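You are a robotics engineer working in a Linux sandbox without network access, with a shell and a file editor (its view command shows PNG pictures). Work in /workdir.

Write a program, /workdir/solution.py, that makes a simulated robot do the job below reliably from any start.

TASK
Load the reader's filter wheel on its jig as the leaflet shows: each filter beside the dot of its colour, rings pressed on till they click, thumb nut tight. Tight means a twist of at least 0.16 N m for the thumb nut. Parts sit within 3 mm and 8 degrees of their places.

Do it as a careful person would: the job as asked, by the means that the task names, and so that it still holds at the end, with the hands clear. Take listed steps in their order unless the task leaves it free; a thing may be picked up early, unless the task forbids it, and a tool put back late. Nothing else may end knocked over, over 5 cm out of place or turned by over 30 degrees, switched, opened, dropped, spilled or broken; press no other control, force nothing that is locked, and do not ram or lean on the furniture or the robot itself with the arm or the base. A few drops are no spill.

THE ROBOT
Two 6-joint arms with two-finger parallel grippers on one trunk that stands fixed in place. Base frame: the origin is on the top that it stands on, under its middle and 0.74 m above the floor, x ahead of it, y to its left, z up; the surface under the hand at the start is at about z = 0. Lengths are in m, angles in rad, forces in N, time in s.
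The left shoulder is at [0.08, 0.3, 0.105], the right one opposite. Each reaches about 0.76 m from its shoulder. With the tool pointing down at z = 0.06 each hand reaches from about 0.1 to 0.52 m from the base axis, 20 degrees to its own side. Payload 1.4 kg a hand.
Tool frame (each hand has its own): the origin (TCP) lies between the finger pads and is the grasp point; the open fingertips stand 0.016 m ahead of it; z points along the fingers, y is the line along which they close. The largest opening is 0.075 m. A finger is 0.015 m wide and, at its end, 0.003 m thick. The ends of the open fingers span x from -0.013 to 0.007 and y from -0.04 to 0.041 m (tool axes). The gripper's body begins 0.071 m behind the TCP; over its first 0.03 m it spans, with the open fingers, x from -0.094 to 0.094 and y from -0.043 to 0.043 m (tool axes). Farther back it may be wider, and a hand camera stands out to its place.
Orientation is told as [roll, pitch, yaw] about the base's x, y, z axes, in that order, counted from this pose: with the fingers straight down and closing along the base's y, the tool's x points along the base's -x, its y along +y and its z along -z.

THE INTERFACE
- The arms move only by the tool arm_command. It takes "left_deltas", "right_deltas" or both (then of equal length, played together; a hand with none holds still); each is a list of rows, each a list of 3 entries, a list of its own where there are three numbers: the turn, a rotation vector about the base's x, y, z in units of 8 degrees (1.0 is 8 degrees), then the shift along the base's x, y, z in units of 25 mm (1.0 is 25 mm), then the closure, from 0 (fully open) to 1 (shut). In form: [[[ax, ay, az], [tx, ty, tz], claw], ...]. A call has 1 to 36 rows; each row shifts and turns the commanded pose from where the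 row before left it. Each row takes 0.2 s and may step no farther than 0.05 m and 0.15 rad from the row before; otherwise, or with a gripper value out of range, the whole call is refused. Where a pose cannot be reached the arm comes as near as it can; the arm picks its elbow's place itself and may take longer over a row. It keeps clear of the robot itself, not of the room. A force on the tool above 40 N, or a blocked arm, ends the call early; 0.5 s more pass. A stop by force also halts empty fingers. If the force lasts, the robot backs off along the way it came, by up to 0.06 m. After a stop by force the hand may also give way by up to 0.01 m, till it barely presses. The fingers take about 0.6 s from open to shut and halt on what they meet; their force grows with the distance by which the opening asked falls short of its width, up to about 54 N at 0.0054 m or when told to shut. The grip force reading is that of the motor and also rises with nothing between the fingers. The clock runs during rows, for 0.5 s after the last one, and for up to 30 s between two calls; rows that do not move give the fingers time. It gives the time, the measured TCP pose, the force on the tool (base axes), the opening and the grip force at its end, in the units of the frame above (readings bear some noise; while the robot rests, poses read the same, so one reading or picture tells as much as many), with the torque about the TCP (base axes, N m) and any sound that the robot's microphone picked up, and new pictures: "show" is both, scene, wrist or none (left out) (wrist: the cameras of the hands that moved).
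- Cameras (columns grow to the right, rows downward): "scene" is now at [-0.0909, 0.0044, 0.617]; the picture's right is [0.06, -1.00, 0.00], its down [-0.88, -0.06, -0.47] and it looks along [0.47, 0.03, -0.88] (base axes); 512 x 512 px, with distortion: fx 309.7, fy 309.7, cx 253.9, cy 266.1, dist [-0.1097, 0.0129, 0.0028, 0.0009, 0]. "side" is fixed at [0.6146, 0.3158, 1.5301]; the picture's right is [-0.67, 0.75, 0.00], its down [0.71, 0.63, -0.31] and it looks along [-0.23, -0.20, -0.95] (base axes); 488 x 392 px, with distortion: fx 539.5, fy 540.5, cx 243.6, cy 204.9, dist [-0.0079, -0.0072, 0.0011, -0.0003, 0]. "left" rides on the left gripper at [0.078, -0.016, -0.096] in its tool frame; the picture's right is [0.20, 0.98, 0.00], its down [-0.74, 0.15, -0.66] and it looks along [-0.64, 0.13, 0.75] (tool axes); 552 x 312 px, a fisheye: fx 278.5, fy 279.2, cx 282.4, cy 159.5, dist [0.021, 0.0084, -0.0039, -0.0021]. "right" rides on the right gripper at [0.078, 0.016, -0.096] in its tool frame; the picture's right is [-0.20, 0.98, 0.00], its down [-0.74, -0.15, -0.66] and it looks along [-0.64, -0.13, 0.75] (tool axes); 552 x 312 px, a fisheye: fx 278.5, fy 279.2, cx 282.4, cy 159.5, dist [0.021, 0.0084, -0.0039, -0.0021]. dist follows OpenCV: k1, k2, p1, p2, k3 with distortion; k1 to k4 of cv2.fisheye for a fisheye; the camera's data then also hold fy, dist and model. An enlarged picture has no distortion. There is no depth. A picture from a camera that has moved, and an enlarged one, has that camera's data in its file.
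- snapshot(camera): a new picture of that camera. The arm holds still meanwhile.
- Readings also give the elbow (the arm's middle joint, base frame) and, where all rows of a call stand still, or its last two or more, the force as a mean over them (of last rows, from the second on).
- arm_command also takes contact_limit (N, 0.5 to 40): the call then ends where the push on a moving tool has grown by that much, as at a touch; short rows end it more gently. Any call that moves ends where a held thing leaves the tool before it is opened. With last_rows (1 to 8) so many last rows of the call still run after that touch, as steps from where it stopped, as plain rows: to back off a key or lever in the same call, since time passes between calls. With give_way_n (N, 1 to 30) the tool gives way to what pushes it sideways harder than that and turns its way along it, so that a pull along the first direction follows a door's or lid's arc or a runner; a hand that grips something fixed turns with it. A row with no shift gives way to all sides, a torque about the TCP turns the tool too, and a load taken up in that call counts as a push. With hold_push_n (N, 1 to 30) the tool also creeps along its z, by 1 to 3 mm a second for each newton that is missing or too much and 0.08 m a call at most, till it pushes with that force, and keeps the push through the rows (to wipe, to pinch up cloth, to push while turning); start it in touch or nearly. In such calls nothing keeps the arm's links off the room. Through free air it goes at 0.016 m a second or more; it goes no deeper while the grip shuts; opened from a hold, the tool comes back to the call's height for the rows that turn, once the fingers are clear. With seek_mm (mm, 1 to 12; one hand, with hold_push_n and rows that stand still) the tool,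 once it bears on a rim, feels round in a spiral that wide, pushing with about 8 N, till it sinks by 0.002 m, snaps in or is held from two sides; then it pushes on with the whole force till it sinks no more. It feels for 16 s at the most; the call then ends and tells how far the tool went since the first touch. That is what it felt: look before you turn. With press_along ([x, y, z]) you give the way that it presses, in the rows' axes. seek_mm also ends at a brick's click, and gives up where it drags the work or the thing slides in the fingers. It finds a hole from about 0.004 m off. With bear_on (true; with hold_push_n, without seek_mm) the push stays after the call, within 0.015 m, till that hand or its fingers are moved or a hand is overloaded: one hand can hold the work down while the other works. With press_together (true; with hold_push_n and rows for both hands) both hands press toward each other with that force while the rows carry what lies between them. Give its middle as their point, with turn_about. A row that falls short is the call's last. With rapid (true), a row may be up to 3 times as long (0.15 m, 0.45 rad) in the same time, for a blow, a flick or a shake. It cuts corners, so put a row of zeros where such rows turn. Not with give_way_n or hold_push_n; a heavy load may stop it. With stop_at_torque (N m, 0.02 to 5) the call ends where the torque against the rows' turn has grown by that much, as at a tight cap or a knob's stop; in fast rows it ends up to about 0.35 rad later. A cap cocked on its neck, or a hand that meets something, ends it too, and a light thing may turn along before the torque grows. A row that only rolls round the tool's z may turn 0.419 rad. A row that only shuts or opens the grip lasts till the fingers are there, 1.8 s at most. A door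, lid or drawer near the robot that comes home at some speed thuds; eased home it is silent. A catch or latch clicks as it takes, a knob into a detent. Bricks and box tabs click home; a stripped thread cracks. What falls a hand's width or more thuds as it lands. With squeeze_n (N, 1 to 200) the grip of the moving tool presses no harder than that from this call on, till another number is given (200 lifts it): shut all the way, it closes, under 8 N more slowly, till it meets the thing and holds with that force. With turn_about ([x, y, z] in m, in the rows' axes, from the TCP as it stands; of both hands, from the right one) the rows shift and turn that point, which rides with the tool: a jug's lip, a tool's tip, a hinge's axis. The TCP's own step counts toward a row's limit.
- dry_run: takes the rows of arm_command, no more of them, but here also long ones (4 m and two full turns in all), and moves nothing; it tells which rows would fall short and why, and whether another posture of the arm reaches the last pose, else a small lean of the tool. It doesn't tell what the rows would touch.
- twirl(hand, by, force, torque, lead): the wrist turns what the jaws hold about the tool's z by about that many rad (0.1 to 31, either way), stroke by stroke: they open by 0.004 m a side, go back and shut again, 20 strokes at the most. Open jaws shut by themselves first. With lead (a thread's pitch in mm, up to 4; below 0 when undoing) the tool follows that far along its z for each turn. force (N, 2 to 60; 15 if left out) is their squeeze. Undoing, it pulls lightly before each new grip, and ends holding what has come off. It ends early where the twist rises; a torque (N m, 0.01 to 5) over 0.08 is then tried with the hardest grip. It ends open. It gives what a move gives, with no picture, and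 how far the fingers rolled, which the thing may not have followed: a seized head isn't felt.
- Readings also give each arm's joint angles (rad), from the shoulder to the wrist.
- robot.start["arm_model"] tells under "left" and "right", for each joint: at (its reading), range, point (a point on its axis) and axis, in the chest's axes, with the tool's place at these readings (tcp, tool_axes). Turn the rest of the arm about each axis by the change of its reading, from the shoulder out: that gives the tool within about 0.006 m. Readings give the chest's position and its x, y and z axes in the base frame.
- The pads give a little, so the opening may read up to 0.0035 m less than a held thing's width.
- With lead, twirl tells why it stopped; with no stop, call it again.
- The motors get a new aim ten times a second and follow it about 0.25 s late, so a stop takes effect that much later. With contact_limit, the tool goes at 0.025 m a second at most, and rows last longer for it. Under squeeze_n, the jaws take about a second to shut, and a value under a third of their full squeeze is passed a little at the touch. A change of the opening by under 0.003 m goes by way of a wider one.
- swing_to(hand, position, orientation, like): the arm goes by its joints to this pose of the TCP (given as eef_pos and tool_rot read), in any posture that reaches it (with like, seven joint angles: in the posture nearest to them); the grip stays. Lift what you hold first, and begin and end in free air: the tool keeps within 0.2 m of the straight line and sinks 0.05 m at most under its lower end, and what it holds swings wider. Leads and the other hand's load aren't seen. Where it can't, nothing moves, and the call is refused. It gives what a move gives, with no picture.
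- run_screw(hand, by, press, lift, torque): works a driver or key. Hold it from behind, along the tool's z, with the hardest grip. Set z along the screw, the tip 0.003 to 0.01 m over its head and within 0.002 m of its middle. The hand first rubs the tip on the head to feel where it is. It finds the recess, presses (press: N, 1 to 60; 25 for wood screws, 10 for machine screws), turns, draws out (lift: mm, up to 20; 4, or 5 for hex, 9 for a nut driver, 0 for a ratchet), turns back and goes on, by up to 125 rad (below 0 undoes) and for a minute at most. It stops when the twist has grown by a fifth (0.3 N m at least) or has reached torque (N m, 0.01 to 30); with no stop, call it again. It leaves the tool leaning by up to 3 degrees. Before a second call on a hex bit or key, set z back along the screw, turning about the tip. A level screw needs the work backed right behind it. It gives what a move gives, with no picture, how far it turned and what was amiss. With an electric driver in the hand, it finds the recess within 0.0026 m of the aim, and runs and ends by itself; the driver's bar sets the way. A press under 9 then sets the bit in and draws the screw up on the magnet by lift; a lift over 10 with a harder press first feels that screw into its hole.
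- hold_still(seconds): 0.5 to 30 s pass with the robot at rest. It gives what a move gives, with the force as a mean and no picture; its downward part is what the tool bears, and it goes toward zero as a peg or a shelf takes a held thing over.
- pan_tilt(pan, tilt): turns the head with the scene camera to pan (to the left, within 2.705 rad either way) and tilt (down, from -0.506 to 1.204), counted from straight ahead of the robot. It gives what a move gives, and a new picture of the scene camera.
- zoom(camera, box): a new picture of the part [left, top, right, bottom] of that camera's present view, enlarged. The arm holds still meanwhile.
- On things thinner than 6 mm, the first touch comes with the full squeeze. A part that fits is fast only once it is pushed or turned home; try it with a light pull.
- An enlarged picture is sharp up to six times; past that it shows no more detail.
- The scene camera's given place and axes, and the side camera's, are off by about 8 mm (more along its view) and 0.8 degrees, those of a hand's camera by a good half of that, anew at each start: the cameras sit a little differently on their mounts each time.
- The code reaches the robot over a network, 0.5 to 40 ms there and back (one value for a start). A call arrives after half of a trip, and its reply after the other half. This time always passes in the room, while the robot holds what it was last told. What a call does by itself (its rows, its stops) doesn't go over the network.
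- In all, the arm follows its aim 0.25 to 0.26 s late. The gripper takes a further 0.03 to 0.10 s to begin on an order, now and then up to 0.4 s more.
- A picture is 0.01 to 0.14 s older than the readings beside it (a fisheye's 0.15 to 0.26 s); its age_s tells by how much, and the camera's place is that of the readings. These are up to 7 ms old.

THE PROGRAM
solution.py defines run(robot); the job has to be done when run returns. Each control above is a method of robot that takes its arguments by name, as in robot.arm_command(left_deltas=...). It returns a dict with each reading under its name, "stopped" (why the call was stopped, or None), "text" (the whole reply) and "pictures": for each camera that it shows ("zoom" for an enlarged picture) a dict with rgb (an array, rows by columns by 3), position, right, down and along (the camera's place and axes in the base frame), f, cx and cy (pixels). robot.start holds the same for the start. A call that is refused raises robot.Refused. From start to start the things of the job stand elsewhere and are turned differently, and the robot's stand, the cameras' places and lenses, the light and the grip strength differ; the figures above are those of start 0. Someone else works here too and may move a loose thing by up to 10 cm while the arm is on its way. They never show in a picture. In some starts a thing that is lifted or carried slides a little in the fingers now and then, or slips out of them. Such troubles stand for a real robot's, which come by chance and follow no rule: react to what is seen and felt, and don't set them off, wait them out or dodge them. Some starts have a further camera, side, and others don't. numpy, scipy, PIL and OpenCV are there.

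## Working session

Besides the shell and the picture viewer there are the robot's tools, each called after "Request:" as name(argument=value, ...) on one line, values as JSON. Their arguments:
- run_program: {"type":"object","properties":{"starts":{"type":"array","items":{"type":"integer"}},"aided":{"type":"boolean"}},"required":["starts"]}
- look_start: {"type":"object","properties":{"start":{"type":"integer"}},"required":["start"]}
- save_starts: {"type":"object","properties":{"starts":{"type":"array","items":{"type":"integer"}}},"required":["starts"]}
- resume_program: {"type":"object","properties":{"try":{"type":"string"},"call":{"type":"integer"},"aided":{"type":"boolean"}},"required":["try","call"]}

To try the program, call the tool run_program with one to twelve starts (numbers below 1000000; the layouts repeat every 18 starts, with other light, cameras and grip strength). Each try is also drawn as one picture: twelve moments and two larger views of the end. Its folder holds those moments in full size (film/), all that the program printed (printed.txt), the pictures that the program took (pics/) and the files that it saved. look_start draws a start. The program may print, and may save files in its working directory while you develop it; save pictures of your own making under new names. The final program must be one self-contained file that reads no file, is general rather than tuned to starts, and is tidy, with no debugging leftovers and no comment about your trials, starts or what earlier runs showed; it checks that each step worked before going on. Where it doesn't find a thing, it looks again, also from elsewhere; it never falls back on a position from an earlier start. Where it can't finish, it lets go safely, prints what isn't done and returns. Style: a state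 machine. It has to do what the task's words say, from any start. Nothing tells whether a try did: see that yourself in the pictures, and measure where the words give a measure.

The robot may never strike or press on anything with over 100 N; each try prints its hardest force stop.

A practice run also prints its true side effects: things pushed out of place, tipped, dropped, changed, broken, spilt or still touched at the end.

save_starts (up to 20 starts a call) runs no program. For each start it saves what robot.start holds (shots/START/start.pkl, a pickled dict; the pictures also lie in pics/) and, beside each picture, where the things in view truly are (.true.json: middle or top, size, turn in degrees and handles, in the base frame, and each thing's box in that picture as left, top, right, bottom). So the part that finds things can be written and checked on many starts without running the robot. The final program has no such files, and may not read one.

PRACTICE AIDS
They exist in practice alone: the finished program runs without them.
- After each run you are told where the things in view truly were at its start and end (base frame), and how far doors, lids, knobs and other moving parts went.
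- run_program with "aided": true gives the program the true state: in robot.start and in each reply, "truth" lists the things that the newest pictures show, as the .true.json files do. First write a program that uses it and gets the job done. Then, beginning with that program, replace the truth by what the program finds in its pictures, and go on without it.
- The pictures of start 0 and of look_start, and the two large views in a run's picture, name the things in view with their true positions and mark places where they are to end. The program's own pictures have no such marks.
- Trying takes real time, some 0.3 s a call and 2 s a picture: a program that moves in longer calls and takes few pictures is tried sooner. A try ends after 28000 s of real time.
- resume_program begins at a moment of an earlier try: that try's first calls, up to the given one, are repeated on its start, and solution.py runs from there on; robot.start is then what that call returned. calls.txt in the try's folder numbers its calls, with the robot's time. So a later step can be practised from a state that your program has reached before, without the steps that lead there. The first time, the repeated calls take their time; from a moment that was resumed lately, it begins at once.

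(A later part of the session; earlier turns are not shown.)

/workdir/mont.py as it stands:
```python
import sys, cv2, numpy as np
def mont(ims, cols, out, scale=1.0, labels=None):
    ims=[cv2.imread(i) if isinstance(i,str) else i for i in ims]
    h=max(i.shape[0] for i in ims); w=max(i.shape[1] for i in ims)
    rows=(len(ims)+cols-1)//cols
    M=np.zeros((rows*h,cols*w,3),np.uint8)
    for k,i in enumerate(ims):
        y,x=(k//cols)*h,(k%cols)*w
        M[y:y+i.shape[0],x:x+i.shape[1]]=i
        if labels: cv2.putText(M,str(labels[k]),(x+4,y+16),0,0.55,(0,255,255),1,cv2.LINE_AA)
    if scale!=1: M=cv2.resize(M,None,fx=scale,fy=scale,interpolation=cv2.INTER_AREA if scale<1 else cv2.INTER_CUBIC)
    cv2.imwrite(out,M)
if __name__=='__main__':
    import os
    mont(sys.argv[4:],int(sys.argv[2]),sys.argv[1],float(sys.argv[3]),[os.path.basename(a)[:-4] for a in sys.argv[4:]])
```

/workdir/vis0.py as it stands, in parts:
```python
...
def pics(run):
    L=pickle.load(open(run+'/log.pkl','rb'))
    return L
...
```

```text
left t 5.0 cmd [0.3  0.2  0.12] err mm [-0.1 -0.2 -1.7] deg [-0.06  0.15 -0.06] F [1.3, -0.5, 0.2] None
zoom left [173, 38, 392, 257] 2.25 times; it has an f, cx and cy of its own (552, 552, 3) 626.1 275.5 308.8 [ 0.642 -0.129 -0.756] [ 0.642 -0.131 -0.755]
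left t 6.8 cmd [0.3  0.2  0.12] err mm [-0.1 -0.3 -1.7] deg [-0.06  0.15 -0.06] F [0.8, -0.6, 1.1] None
zoom left [206, 71, 359, 224] 3.41 times; it has an f, cx and cy of its own (552, 552, 3) 949.3 275.6 320.8 [ 0.641 -0.129 -0.756] [ 0.642 -0.131 -0.755]
left t 8.5 cmd [0.3  0.2  0.12] err mm [-0.1 -0.3 -1.7] deg [-0.06  0.15 -0.06] F [-0.6, 0.5, -0.3] None
zoom left [233, 97, 333, 198] 5.36 times; it has an f, cx and cy of its own (552, 552, 3) 1492.8 272.4 342.5 [ 0.641 -0.129 -0.756] [ 0.642 -0.131 -0.755]
right t 10.0 cmd [ 0.3  -0.2   0.12] err mm [-0.6  1.5 -0.2] deg [0. 0. 0.] F [0.2, 0.6, 0.1] None
zoom right [170, 38, 386, 254] 2.28 times; it has an f, cx and cy of its own (552, 552, 3) 635.3 288.3 313.5 [ 0.644  0.128 -0.754] [ 0.644  0.13  -0.754]
right t 11.8 cmd [ 0.3  -0.2   0.12] err mm [-0.6  1.5 -0.2] deg [0. 0. 0.] F [0.4, -0.1, -0.2] None
zoom right [202, 70, 354, 222] 3.43 times; it has an f, cx and cy of its own (552, 552, 3) 955.3 292.7 326.8 [ 0.644  0.129 -0.754] [ 0.644  0.13  -0.754]
right t 13.5 cmd [ 0.3  -0.2   0.12] err mm [-0.6  1.6 -0.2] deg [0. 0. 0.] F [-0.7, 0.3, -0.9] None
zoom right [228, 96, 328, 196] 5.37 times; it has an f, cx and cy of its own (552, 552, 3) 1496.5 300.8 351.6 [ 0.644  0.129 -0.754] [ 0.644  0.13  -0.754]

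start 6: the program ran to its end; ended at 14 s after 14 calls; force stops 0; side effects: none; picture: runs/006_start6/film.png
truly, at the start (base frame, m): filter wheel middle [0.253, 0.225, 0.013], turned -52.0 degrees; purple filter middle [0.207, -0.08, 0.009], turned 22.0 degrees; blue filter middle [0.289, -0.062, 0.009], turned -82.0 degrees; green filter middle [0.342, -0.371, 0.009], turned 101.0 degrees; yellow filter middle [0.207, -0.328, 0.009], turned 141.0 degrees; orange filter middle [0.125, -0.18, 0.009], turned -43.0 degrees; red filter middle [0.252, -0.146, 0.009], turned -140.0 degrees; dust cover middle [0.562, 0.389, 0.009], turned -44.0 degrees; retaining ring middle [0.324, -0.153, 0.008], turned -86.0 degrees; retaining ring middle [0.395, -0.183, 0.008], turned -102.0 degrees; retaining ring middle [0.409, -0.252, 0.008], turned -74.0 degrees; retaining ring middle [0.415, -0.118, 0.008], turned 106.0 degrees; retaining ring middle [0.497, -0.26, 0.008], turned 169.0 degrees; retaining ring middle [0.585, -0.291, 0.008], turned -163.0 degrees; thumb nut middle [0.425, 0.171, 0.012], turned 43.0 degrees; red sample tube middle [0.268, -0.431, 0.065], turned -90.0 degrees
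truly, at the end (base frame, m): filter wheel middle [0.253, 0.225, 0.013], turned -52.0 degrees; purple filter middle [0.207, -0.08, 0.009], turned 22.0 degrees; blue filter middle [0.289, -0.062, 0.009], turned -82.0 degrees; green filter middle [0.342, -0.371, 0.009], turned 101.0 degrees; yellow filter middle [0.207, -0.328, 0.009], turned 141.0 degrees; orange filter middle [0.125, -0.18, 0.009], turned -43.0 degrees; red filter middle [0.252, -0.146, 0.009], turned -140.0 degrees; dust cover middle [0.562, 0.389, 0.009], turned -44.0 degrees; retaining ring middle [0.324, -0.153, 0.008], turned -86.0 degrees; retaining ring middle [0.395, -0.183, 0.008], turned -102.0 degrees; retaining ring middle [0.409, -0.252, 0.008], turned -74.0 degrees; retaining ring middle [0.415, -0.118, 0.008], turned 106.0 degrees; retaining ring middle [0.497, -0.26, 0.008], turned 169.0 degrees; retaining ring middle [0.585, -0.291, 0.008], turned -163.0 degrees; thumb nut middle [0.425, 0.171, 0.012], turned 43.0 degrees; red sample tube middle [0.268, -0.431, 0.065], turned -90.0 degrees
left t 1.8 cmd [0.3  0.2  0.12] err mm [ 0.  -0.7 -0.6] deg [ 0.15  0.06 -0.17] F [3.1, -0.8, 0.8] None
right t 3.5 cmd [ 0.3  -0.2   0.12] err mm [-0.7  1.  -1.2] deg [0.11 0.04 0.  ] F [-0.7, -0.3, -1.1] None
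left t 5.0 cmd [0.3  0.2  0.12] err mm [ 0.  -0.7 -0.7] deg [ 0.15  0.06 -0.17] F [2.1, -0.4, 1.4] None
zoom left [175, 37, 392, 255] 2.27 times; it has an f, cx and cy of its own (552, 552, 3) 631.7 272.7 313.3 [ 0.643 -0.128 -0.755] [ 0.643 -0.13  -0.755]
left t 6.8 cmd [0.3  0.2  0.12] err mm [ 0.  -0.8 -0.8] deg [ 0.09  0.21 -0.17] F [0.6, 0.1, 0.3] None
zoom left [208, 70, 360, 222] 3.43 times; it has an f, cx and cy of its own (552, 552, 3) 955.3 269.9 326.6 [ 0.643 -0.128 -0.755] [ 0.641 -0.131 -0.756]
left t 8.5 cmd [0.3  0.2  0.12] err mm [ 0.  -0.5 -0.8] deg [ 0.09  0.21 -0.17] F [0.1, -0.7, -0.7] None
zoom left [233, 96, 333, 196] 5.38 times; it has an f, cx and cy of its own (552, 552, 3) 1498.3 272.4 351.3 [ 0.642 -0.128 -0.756] [ 0.641 -0.131 -0.756]
right t 10.1 cmd [ 0.3  -0.2   0.12] err mm [-0.7  1.1 -0.8] deg [0.06 0.15 0.06] F [-1.7, -0.6, 0.1] None
zoom right [170, 38, 388, 256] 2.26 times; it has an f, cx and cy of its own (552, 552, 3) 629.1 285.5 310.4 [ 0.643  0.129 -0.755] [ 0.642  0.131 -0.755]
right t 11.8 cmd [ 0.3  -0.2   0.12] err mm [-0.7  1.1 -1.5] deg [0.06 0.15 0.06] F [1.1, 0.1, 0.9] None
zoom right [203, 72, 355, 224] 3.44 times; it has an f, cx and cy of its own (552, 552, 3) 956.8 288.7 319.4 [ 0.644  0.13  -0.754] [ 0.642  0.131 -0.755]
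right t 13.6 cmd [ 0.3  -0.2   0.12] err mm [-0.7  1.1 -1.4] deg [0.11 0.04 0.06] F [0.2, -0.8, 0.5] None
zoom right [229, 98, 329, 198] 5.38 times; it has an f, cx and cy of its own (552, 552, 3) 1498.3 295.0 340.3 [ 0.644  0.13  -0.754] [ 0.644  0.132 -0.754]

start 7: the program ran to its end; ended at 14 s after 14 calls; force stops 0; side effects: none; picture: runs/006_start7/film.png
truly, at the start (base frame, m): filter wheel middle [0.26, 0.251, 0.013], turned -42.0 degrees; purple filter middle [0.293, -0.184, 0.009], turned 76.0 degrees; blue filter middle [0.218, -0.089, 0.009], turned 136.0 degrees; green filter middle [0.299, -0.32, 0.009], turned -50.0 degrees; yellow filter middle [0.236, -0.236, 0.009], turned -60.0 degrees; orange filter middle [0.345, -0.24, 0.009], turned -93.0 degrees; red filter middle [0.258, 0.013, 0.009], turned 71.0 degrees; dust cover middle [0.464, 0.37, 0.009], turned 93.0 degrees; retaining ring middle [0.329, -0.11, 0.008], turned -63.0 degrees; retaining ring middle [0.408, -0.225, 0.008], turned -96.0 degrees; retaining ring middle [0.359, -0.362, 0.008], turned -68.0 degrees; retaining ring middle [0.403, -0.123, 0.008], turned 39.0 degrees; retaining ring middle [0.526, -0.284, 0.008], turned -22.0 degrees; retaining ring middle [0.475, -0.181, 0.008], turned 51.0 degrees; thumb nut middle [0.428, 0.133, 0.012], turned -176.0 degrees; red sample tube middle [0.268, -0.431, 0.065], turned -90.0 degrees
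truly, at the end (base frame, m): filter wheel middle [0.26, 0.251, 0.013], turned -42.0 degrees; purple filter middle [0.293, -0.184, 0.009], turned 76.0 degrees; blue filter middle [0.218, -0.089, 0.009], turned 136.0 degrees; green filter middle [0.299, -0.32, 0.009], turned -50.0 degrees; yellow filter middle [0.236, -0.236, 0.009], turned -60.0 degrees; orange filter middle [0.345, -0.24, 0.009], turned -93.0 degrees; red filter middle [0.258, 0.013, 0.009], turned 71.0 degrees; dust cover middle [0.464, 0.37, 0.009], turned 93.0 degrees; retaining ring middle [0.329, -0.11, 0.008], turned -63.0 degrees; retaining ring middle [0.408, -0.225, 0.008], turned -96.0 degrees; retaining ring middle [0.359, -0.362, 0.008], turned -68.0 degrees; retaining ring middle [0.403, -0.123, 0.008], turned 39.0 degrees; retaining ring middle [0.526, -0.284, 0.008], turned -22.0 degrees; retaining ring middle [0.475, -0.181, 0.008], turned 51.0 degrees; thumb nut middle [0.428, 0.133, 0.012], turned -176.0 degrees; red sample tube middle [0.268, -0.431, 0.065], turned -90.0 degrees
left t 1.9 cmd [0.3  0.2  0.12] err mm [-1.   0.3 -0.1] deg [-0.41  0.05 -0.  ] F [1.5, -0.7, 0.1] None
right t 3.6 cmd [ 0.3  -0.2   0.12] err mm [ 2.2  0.8 -0.4] deg [-0.11 -0.04  0.29] F [2.8, 1.7, 2.0] None
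left t 5.1 cmd [0.3  0.2  0.12] err mm [-0.9  0.  -0.3] deg [-0.41  0.05 -0.11] F [0.5, 0.5, 0.5] None
zoom left [175, 39, 391, 255] 2.28 times; it has an f, cx and cy of its own (552, 552, 3) 636.0 274.0 310.6 [ 0.645 -0.133 -0.753] [ 0.643 -0.137 -0.753]
left t 7.0 cmd [0.3  0.2  0.12] err mm [-0.9  0.  -0.4] deg [-0.41  0.05 -0.11] F [-0.2, 0.1, -0.8] None
zoom left [207, 71, 358, 223] 3.45 times; it has an f, cx and cy of its own (552, 552, 3) 962.2 275.4 323.2 [ 0.644 -0.133 -0.753] [ 0.643 -0.137 -0.753]
left t 8.8 cmd [0.3  0.2  0.12] err mm [-0.9  0.  -0.4] deg [-0.41  0.05 -0.11] F [0.2, 0.0, -1.1] None
zoom left [233, 97, 332, 197] 5.41 times; it has an f, cx and cy of its own (552, 552, 3) 1507.7 275.1 345.9 [ 0.644 -0.133 -0.753] [ 0.643 -0.137 -0.753]
right t 10.3 cmd [ 0.3  -0.2   0.12] err mm [ 1.9  1.1 -0.5] deg [-0.04  0.11  0.4 ] F [0.7, -0.3, -0.2] None
zoom right [170, 32, 390, 252] 2.22 times; it has an f, cx and cy of its own (552, 552, 3) 618.4 282.6 323.7 [ 0.644  0.131 -0.754] [ 0.642  0.134 -0.755]
right t 12.2 cmd [ 0.3  -0.2   0.12] err mm [ 1.9  1.  -0.5] deg [-0.04  0.11  0.11] F [0.5, 0.4, -0.9] None
zoom right [204, 65, 357, 219] 3.39 times; it has an f, cx and cy of its own (552, 552, 3) 944.8 282.9 341.2 [ 0.644  0.128 -0.754] [ 0.643  0.131 -0.755]
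right t 13.9 cmd [ 0.3  -0.2   0.12] err mm [ 1.9  1.  -0.5] deg [-0.04  0.11  0.11] F [-0.1, 0.3, -0.5] None
zoom right [230, 92, 331, 193] 5.31 times; it has an f, cx and cy of its own (552, 552, 3) 1478.1 286.3 369.6 [ 0.644  0.128 -0.754] [ 0.643  0.131 -0.755]

start 9: the program ran to its end; ended at 14 s after 14 calls; force stops 0; side effects: none; picture: runs/006_start9/film.png
truly, at the start (base frame, m): filter wheel middle [0.242, 0.241, 0.013], turned -141.0 degrees; purple filter middle [0.283, -0.117, 0.009], turned 31.0 degrees; blue filter middle [0.159, -0.135, 0.009], turned -165.0 degrees; green filter middle [0.326, -0.37, 0.009], turned 8.0 degrees; yellow filter middle [0.167, -0.201, 0.009], turned 31.0 degrees; orange filter middle [0.127, -0.086, 0.009], turned -80.0 degrees; red filter middle [0.284, -0.185, 0.009], turned 56.0 degrees; dust cover middle [0.464, 0.329, 0.009], turned -78.0 degrees; retaining ring middle [0.382, -0.092, 0.008], turned 17.0 degrees; retaining ring middle [0.373, -0.191, 0.008], turned 95.0 degrees; retaining ring middle [0.289, -0.261, 0.008], turned -60.0 degrees; retaining ring middle [0.437, -0.192, 0.008], turned -99.0 degrees; retaining ring middle [0.543, -0.256, 0.008], turned 91.0 degrees; retaining ring middle [0.562, -0.383, 0.008], turned -18.0 degrees; thumb nut middle [0.393, 0.141, 0.012], turned 104.0 degrees; red sample tube middle [0.268, -0.431, 0.065], turned -90.0 degrees
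truly, at the end (base frame, m): filter wheel middle [0.242, 0.241, 0.013], turned -141.0 degrees; purple filter middle [0.283, -0.117, 0.009], turned 31.0 degrees; blue filter middle [0.159, -0.135, 0.009], turned -165.0 degrees; green filter middle [0.326, -0.37, 0.009], turned 8.0 degrees; yellow filter middle [0.167, -0.201, 0.009], turned 31.0 degrees; orange filter middle [0.127, -0.086, 0.009], turned -80.0 degrees; red filter middle [0.284, -0.185, 0.009], turned 56.0 degrees; dust cover middle [0.464, 0.329, 0.009], turned -78.0 degrees; retaining ring middle [0.382, -0.092, 0.008], turned 17.0 degrees; retaining ring middle [0.373, -0.191, 0.008], turned 95.0 degrees; retaining ring middle [0.289, -0.261, 0.008], turned -60.0 degrees; retaining ring middle [0.437, -0.192, 0.008], turned -99.0 degrees; retaining ring middle [0.543, -0.256, 0.008], turned 91.0 degrees; retaining ring middle [0.562, -0.383, 0.008], turned -18.0 degrees; thumb nut middle [0.393, 0.141, 0.012], turned 104.0 degrees; red sample tube middle [0.268, -0.431, 0.065], turned -90.0 degrees
left t 1.8 cmd [0.3  0.2  0.12] err mm [0.2 1.3 0. ] deg [ 0.01  0.31 -0.11] F [4.2, -1.6, 1.0] None
right t 3.5 cmd [ 0.3  -0.2   0.12] err mm [ 0.6 -1.   1.3] deg [ 0.05  0.46 -0.  ] F [0.3, -0.6, -0.5] None
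left t 5.0 cmd [0.3  0.2  0.12] err mm [-0.6  1.3  0. ] deg [ 0.01  0.31 -0.17] F [2.6, -1.1, 0.8] None
zoom left [172, 39, 387, 254] 2.30 times; it has an f, cx and cy of its own (552, 552, 3) 639.4 284.0 312.1 [ 0.64  -0.128 -0.758] [ 0.64  -0.132 -0.757]
left t 6.8 cmd [0.3  0.2  0.12] err mm [-0.3  1.1  0. ] deg [-0.11  0.04 -0.17] F [2.2, -0.4, 0.1] None
zoom left [204, 70, 356, 222] 3.43 times; it has an f, cx and cy of its own (552, 552, 3) 955.3 284.8 326.8 [ 0.644 -0.129 -0.754] [ 0.643 -0.133 -0.754]
left t 8.6 cmd [0.3  0.2  0.12] err mm [-0.3  1.1 -0.1] deg [-0.06  0.15 -0.17] F [-0.3, -0.1, 0.6] None
zoom left [230, 96, 330, 196] 5.37 times; it has an f, cx and cy of its own (552, 552, 3) 1496.5 289.2 351.2 [ 0.643 -0.129 -0.755] [ 0.642 -0.133 -0.755]
right t 10.1 cmd [ 0.3  -0.2   0.12] err mm [ 0.1 -0.7  1.2] deg [0.11 0.17 0.11] F [0.8, -0.4, -1.0] None
zoom right [176, 36, 391, 251] 2.29 times; it has an f, cx and cy of its own (552, 552, 3) 637.4 272.6 320.3 [ 0.642  0.131 -0.755] [ 0.642  0.133 -0.755]
right t 12.1 cmd [ 0.3  -0.2   0.12] err mm [ 0.9 -0.7  1.2] deg [ 0.17  0.19 -0.  ] F [-1.6, -0.5, -0.3] None
zoom right [208, 67, 359, 218] 3.45 times; it has an f, cx and cy of its own (552, 552, 3) 959.9 271.6 340.3 [ 0.642  0.131 -0.756] [ 0.642  0.132 -0.755]
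right t 13.9 cmd [ 0.3  -0.2   0.12] err mm [ 0.9 -0.8  1.2] deg [ 0.17  0.19 -0.  ] F [-0.6, 0.6, -0.1] None
zoom right [234, 93, 333, 192] 5.42 times; it has an f, cx and cy of its own (552, 552, 3) 1509.6 269.5 371.6 [ 0.642  0.131 -0.755] [ 0.642  0.132 -0.755]

start 12: the program ran to its end; ended at 14 s after 14 calls; force stops 0; side effects: none; picture: runs/006_start12/film.png
truly, at the start (base frame, m): filter wheel middle [0.323, 0.224, 0.013], turned 178.0 degrees; purple filter middle [0.425, -0.259, 0.009], turned -110.0 degrees; blue filter middle [0.266, -0.019, 0.009], turned 44.0 degrees; green filter middle [0.336, -0.353, 0.009], turned -29.0 degrees; yellow filter middle [0.176, -0.313, 0.009], turned -40.0 degrees; orange filter middle [0.266, -0.212, 0.009], turned -174.0 degrees; red filter middle [0.202, 0.055, 0.009], turned 40.0 degrees; dust cover middle [0.596, 0.338, 0.009], turned -92.0 degrees; retaining ring middle [0.334, -0.115, 0.008], turned 127.0 degrees; retaining ring middle [0.404, -0.184, 0.008], turned -77.0 degrees; retaining ring middle [0.369, -0.273, 0.008], turned -174.0 degrees; retaining ring middle [0.452, -0.095, 0.008], turned 102.0 degrees; retaining ring middle [0.468, -0.199, 0.008], turned -78.0 degrees; retaining ring middle [0.554, -0.272, 0.008], turned -25.0 degrees; thumb nut middle [0.465, 0.204, 0.012], turned 31.0 degrees; red sample tube middle [0.268, -0.431, 0.065], turned -90.0 degrees
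truly, at the end (base frame, m): filter wheel middle [0.323, 0.224, 0.013], turned 178.0 degrees; purple filter middle [0.425, -0.259, 0.009], turned -110.0 degrees; blue filter middle [0.266, -0.019, 0.009], turned 44.0 degrees; green filter middle [0.336, -0.353, 0.009], turned -29.0 degrees; yellow filter middle [0.176, -0.313, 0.009], turned -40.0 degrees; orange filter middle [0.266, -0.212, 0.009], turned -174.0 degrees; red filter middle [0.202, 0.055, 0.009], turned 40.0 degrees; dust cover middle [0.596, 0.338, 0.009], turned -92.0 degrees; retaining ring middle [0.334, -0.115, 0.008], turned 127.0 degrees; retaining ring middle [0.404, -0.184, 0.008], turned -77.0 degrees; retaining ring middle [0.369, -0.273, 0.008], turned -174.0 degrees; retaining ring middle [0.452, -0.095, 0.008], turned 102.0 degrees; retaining ring middle [0.468, -0.199, 0.008], turned -78.0 degrees; retaining ring middle [0.554, -0.272, 0.008], turned -25.0 degrees; thumb nut middle [0.465, 0.204, 0.012], turned 31.0 degrees; red sample tube middle [0.268, -0.431, 0.065], turned -90.0 degrees
left t 1.8 cmd [0.3  0.2  0.12] err mm [-0.9  0.  -1.3] deg [-0.21  0.09 -0.11] F [3.6, -1.2, 0.8] None
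right t 3.5 cmd [ 0.3  -0.2   0.12] err mm [ 0.9 -2.7  0.4] deg [0.05 0.33 0.17] F [3.3, 0.9, 0.5] None
left t 5.0 cmd [0.3  0.2  0.12] err mm [-1.1  0.  -1.3] deg [-0.21  0.09 -0.11] F [1.1, -0.6, 0.0] None
zoom left [174, 40, 391, 257] 2.28 times; it has an f, cx and cy of its own (552, 552, 3) 633.7 275.7 306.3 [ 0.643 -0.13  -0.755] [ 0.643 -0.134 -0.754]
left t 6.8 cmd [0.3  0.2  0.12] err mm [-1.4 -0.4 -0.5] deg [-0.19  0.14 -0.17] F [-0.2, 0.3, -1.1] None
zoom left [208, 72, 359, 224] 3.46 times; it has an f, cx and cy of its own (552, 552, 3) 962.9 271.6 319.5 [ 0.642 -0.13  -0.756] [ 0.642 -0.134 -0.755]
left t 8.6 cmd [0.3  0.2  0.12] err mm [-1.4 -0.5 -0.6] deg [-0.19  0.14 -0.17] F [-0.3, -0.8, -0.1] None
zoom left [234, 98, 334, 198] 5.38 times; it has an f, cx and cy of its own (552, 552, 3) 1498.3 266.9 340.0 [ 0.642 -0.13  -0.756] [ 0.642 -0.134 -0.755]
right t 10.1 cmd [ 0.3  -0.2   0.12] err mm [ 0.7 -2.8  0.4] deg [-0.05  0.41  0.06] F [0.9, 1.1, -0.3] None
zoom right [180, 36, 396, 252] 2.28 times; it has an f, cx and cy of its own (552, 552, 3) 633.7 260.0 319.1 [ 0.638  0.13  -0.759] [ 0.639  0.13  -0.758]
right t 12.3 cmd [ 0.3  -0.2   0.12] err mm [ 0.5 -2.1  0.2] deg [0.11 0.04 0.17] F [2.2, 0.4, -0.1] None
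zoom right [211, 69, 362, 220] 3.45 times; it has an f, cx and cy of its own (552, 552, 3) 961.4 260.2 332.6 [ 0.643  0.132 -0.754] [ 0.643  0.133 -0.754]
right t 14.1 cmd [ 0.3  -0.2   0.12] err mm [ 0.5 -2.2  0.2] deg [0.11 0.04 0.17] F [0.5, -0.1, -0.3] None
zoom right [237, 95, 336, 194] 5.43 times; it has an f, cx and cy of its own (552, 552, 3) 1511.5 252.6 360.7 [ 0.642  0.132 -0.755] [ 0.643  0.133 -0.754]

start 14: the program ran to its end; ended at 14 s after 14 calls; force stops 0; side effects: none; picture: runs/006_start14/film.png
truly, at the start (base frame, m): filter wheel middle [0.254, 0.232, 0.013], turned 39.0 degrees; purple filter middle [0.249, -0.174, 0.009], turned -115.0 degrees; blue filter middle [0.159, -0.184, 0.009], turned -105.0 degrees; green filter middle [0.306, -0.249, 0.009], turned 155.0 degrees; yellow filter middle [0.231, -0.338, 0.009], turned 115.0 degrees; orange filter middle [0.122, -0.113, 0.009], turned 150.0 degrees; red filter middle [0.292, -0.006, 0.009], turned 44.0 degrees; dust cover middle [0.453, 0.273, 0.009], turned -93.0 degrees; retaining ring middle [0.295, -0.103, 0.008], turned -33.0 degrees; retaining ring middle [0.396, -0.252, 0.008], turned 89.0 degrees; retaining ring middle [0.343, -0.345, 0.008], turned 0.0 degrees; retaining ring middle [0.368, -0.159, 0.008], turned -84.0 degrees; retaining ring middle [0.468, -0.182, 0.008], turned 73.0 degrees; retaining ring middle [0.53, -0.363, 0.008], turned -47.0 degrees; thumb nut middle [0.433, 0.148, 0.012], turned 136.0 degrees; red sample tube middle [0.268, -0.431, 0.065], turned -90.0 degrees
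truly, at the end (base frame, m): filter wheel middle [0.254, 0.232, 0.013], turned 39.0 degrees; purple filter middle [0.249, -0.174, 0.009], turned -115.0 degrees; blue filter middle [0.159, -0.184, 0.009], turned -105.0 degrees; green filter middle [0.306, -0.249, 0.009], turned 155.0 degrees; yellow filter middle [0.231, -0.338, 0.009], turned 115.0 degrees; orange filter middle [0.122, -0.113, 0.009], turned 150.0 degrees; red filter middle [0.292, -0.006, 0.009], turned 44.0 degrees; dust cover middle [0.453, 0.273, 0.009], turned -93.0 degrees; retaining ring middle [0.295, -0.103, 0.008], turned -33.0 degrees; retaining ring middle [0.396, -0.252, 0.008], turned 89.0 degrees; retaining ring middle [0.343, -0.345, 0.008], turned 0.0 degrees; retaining ring middle [0.368, -0.159, 0.008], turned -84.0 degrees; retaining ring middle [0.468, -0.182, 0.008], turned 73.0 degrees; retaining ring middle [0.53, -0.363, 0.008], turned -47.0 degrees; thumb nut middle [0.433, 0.148, 0.012], turned 136.0 degrees; red sample tube middle [0.268, -0.431, 0.065], turned -90.0 degrees
left t 1.8 cmd [0.3  0.2  0.12] err mm [-1.4  0.4 -0.7] deg [-0.21  0.09 -0.06] F [4.2, -0.4, 1.7] None
right t 3.5 cmd [ 0.3  -0.2   0.12] err mm [ 0.2 -0.2 -0.7] deg [0.05 0.33 0.06] F [3.3, 1.6, 1.7] None
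left t 5.0 cmd [0.3  0.2  0.12] err mm [-1.6  0.6 -0.7] deg [-0.17  0.19 -0.06] F [1.6, -1.0, 0.3] None
zoom left [174, 41, 389, 257] 2.30 times; it has an f, cx and cy of its own (552, 552, 3) 641.1 278.3 305.2 [ 0.643 -0.13  -0.755] [ 0.642 -0.133 -0.755]
left t 6.9 cmd [0.3  0.2  0.12] err mm [-1.2  0.6 -0.7] deg [-0.17  0.19 -0.06] F [-1.1, 1.0, -0.8] None
zoom left [206, 73, 357, 224] 3.46 times; it has an f, cx and cy of its own (552, 552, 3) 963.7 279.3 317.5 [ 0.642 -0.13  -0.756] [ 0.642 -0.133 -0.755]
left t 8.7 cmd [0.3  0.2  0.12] err mm [-0.2  0.8 -0.7] deg [-0.11  0.17  0.  ] F [-1.6, 0.8, -1.0] None
zoom left [231, 97, 330, 197] 5.41 times; it has an f, cx and cy of its own (552, 552, 3) 1505.8 286.8 346.2 [ 0.642 -0.13  -0.756] [ 0.642 -0.132 -0.755]
right t 10.2 cmd [ 0.3  -0.2   0.12] err mm [ 0.  -0.3 -0.7] deg [0.1  0.35 0.11] F [1.3, 0.3, 0.4] None
zoom right [174, 37, 391, 255] 2.27 times; it has an f, cx and cy of its own (552, 552, 3) 631.4 275.5 313.2 [ 0.639  0.13  -0.758] [ 0.64   0.133 -0.757]
right t 11.9 cmd [ 0.3  -0.2   0.12] err mm [ 0.1 -0.1 -0.4] deg [0.17 0.2  0.23] F [2.1, 0.4, -0.1] None
zoom right [206, 70, 358, 222] 3.43 times; it has an f, cx and cy of its own (552, 552, 3) 955.3 277.3 326.8 [ 0.642  0.131 -0.756] [ 0.641  0.135 -0.755]
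right t 13.7 cmd [ 0.3  -0.2   0.12] err mm [ 0.2  0.1 -0.6] deg [ 0.1  -0.08  0.29] F [1.8, 1.6, 0.1] None
zoom right [231, 95, 332, 196] 5.32 times; it has an f, cx and cy of its own (552, 552, 3) 1481.7 280.9 353.2 [ 0.644  0.133 -0.753] [ 0.645  0.135 -0.752]

start 16: the program ran to its end; ended at 13 s after 14 calls; force stops 0; side effects: none; picture: runs/006_start16/film.png
truly, at the start (base frame, m): filter wheel middle [0.165, 0.14, 0.013], turned -123.0 degrees; purple filter middle [0.212, -0.123, 0.009], turned 21.0 degrees; blue filter middle [0.194, -0.042, 0.009], turned -143.0 degrees; green filter middle [0.302, -0.198, 0.009], turned 35.0 degrees; yellow filter middle [0.313, -0.281, 0.009], turned -4.0 degrees; orange filter middle [0.159, -0.15, 0.009], turned 12.0 degrees; red filter middle [0.285, -0.119, 0.009], turned -85.0 degrees; dust cover middle [0.531, 0.343, 0.009], turned -160.0 degrees; retaining ring middle [0.357, -0.114, 0.008], turned 51.0 degrees; retaining ring middle [0.376, -0.196, 0.008], turned 72.0 degrees; retaining ring middle [0.459, -0.26, 0.008], turned 81.0 degrees; retaining ring middle [0.428, -0.105, 0.008], turned -96.0 degrees; retaining ring middle [0.48, -0.191, 0.008], turned 4.0 degrees; retaining ring middle [0.383, -0.37, 0.008], turned 153.0 degrees; thumb nut middle [0.452, 0.186, 0.012], turned -60.0 degrees; red sample tube middle [0.268, -0.431, 0.065], turned -90.0 degrees
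truly, at the end (base frame, m): filter wheel middle [0.165, 0.14, 0.013], turned -123.0 degrees; purple filter middle [0.212, -0.123, 0.009], turned 21.0 degrees; blue filter middle [0.194, -0.042, 0.009], turned -143.0 degrees; green filter middle [0.302, -0.198, 0.009], turned 35.0 degrees; yellow filter middle [0.313, -0.281, 0.009], turned -4.0 degrees; orange filter middle [0.159, -0.15, 0.009], turned 12.0 degrees; red filter middle [0.285, -0.119, 0.009], turned -85.0 degrees; dust cover middle [0.531, 0.343, 0.009], turned -160.0 degrees; retaining ring middle [0.357, -0.114, 0.008], turned 51.0 degrees; retaining ring middle [0.376, -0.196, 0.008], turned 72.0 degrees; retaining ring middle [0.459, -0.26, 0.008], turned 81.0 degrees; retaining ring middle [0.428, -0.105, 0.008], turned -96.0 degrees; retaining ring middle [0.48, -0.191, 0.008], turned 4.0 degrees; retaining ring middle [0.383, -0.37, 0.008], turned 153.0 degrees; thumb nut middle [0.452, 0.186, 0.012], turned -60.0 degrees; red sample tube middle [0.268, -0.431, 0.065], turned -90.0 degrees
left t 1.7 cmd [0.3  0.2  0.12] err mm [-2.7  1.1 -0.2] deg [-0.11  0.04 -0.06] F [3.9, -1.9, 0.3] None
right t 3.5 cmd [ 0.3  -0.2   0.12] err mm [-0.1 -0.9  0.5] deg [-0.04  0.11  0.06] F [1.3, 0.5, -1.9] None
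left t 5.0 cmd [0.3  0.2  0.12] err mm [-2.9  1.1 -0.3] deg [-0.16  0.07 -0.  ] F [-0.8, -0.7, -0.3] None
zoom left [174, 44, 388, 258] 2.32 times; it has an f, cx and cy of its own (552, 552, 3) 646.2 279.6 299.8 [ 0.644 -0.13  -0.754] [ 0.644 -0.132 -0.754]
left t 6.7 cmd [0.3  0.2  0.12] err mm [-3.   1.  -0.3] deg [-0.16  0.07 -0.  ] F [-0.3, 0.5, 0.8] None
zoom left [207, 76, 356, 226] 3.52 times; it has an f, cx and cy of its own (552, 552, 3) 979.4 279.4 308.6 [ 0.644 -0.131 -0.754] [ 0.644 -0.132 -0.754]
left t 8.4 cmd [0.3  0.2  0.12] err mm [-3.1  1.  -0.3] deg [-0.16  0.07 -0.06] F [0.1, -0.2, 0.9] None
zoom left [232, 102, 331, 200] 5.45 times; it has an f, cx and cy of its own (552, 552, 3) 1517.2 280.7 323.7 [ 0.644 -0.131 -0.754] [ 0.643 -0.133 -0.754]
right t 10.0 cmd [ 0.3  -0.2   0.12] err mm [-0.1 -0.8  0.5] deg [-0.04  0.11  0.17] F [1.1, 0.5, 0.3] None
zoom right [176, 37, 391, 253] 2.29 times; it has an f, cx and cy of its own (552, 552, 3) 638.0 272.6 316.3 [ 0.644  0.129 -0.754] [ 0.643  0.131 -0.755]
right t 11.7 cmd [ 0.3  -0.2   0.12] err mm [-0.1 -0.7  0.4] deg [0.06 0.15 0.17] F [0.4, -0.1, -0.3] None
zoom right [208, 69, 359, 221] 3.45 times; it has an f, cx and cy of its own (552, 552, 3) 961.4 271.6 330.9 [ 0.644  0.129 -0.754] [ 0.642  0.133 -0.755]
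right t 13.4 cmd [ 0.3  -0.2   0.12] err mm [-0.1 -0.7  0.4] deg [0.06 0.15 0.17] F [-0.5, 0.5, -0.3] None
zoom right [233, 95, 333, 195] 5.37 times; it has an f, cx and cy of its own (552, 552, 3) 1496.5 272.7 356.7 [ 0.644  0.129 -0.754] [ 0.642  0.133 -0.755]
```

```bash
cd /workdir; cat > g7.py <<'EOF'
from vis0 import *
from mont import mont
L=pics('runs/006_start0')
Z=[r['pictures']['zoom'] for n,k,r in L if n=='zoom']
g=lambda z:(255*(z['rgb'][:,:,::-1]/255.)**0.6).astype(np.uint8)
mont([g(Z[i]) for i in (6,8,10,7,1,2)],3,'tmp/a.png',0.9)
EOF
python3 g7.py
```

```text
(no output)
```

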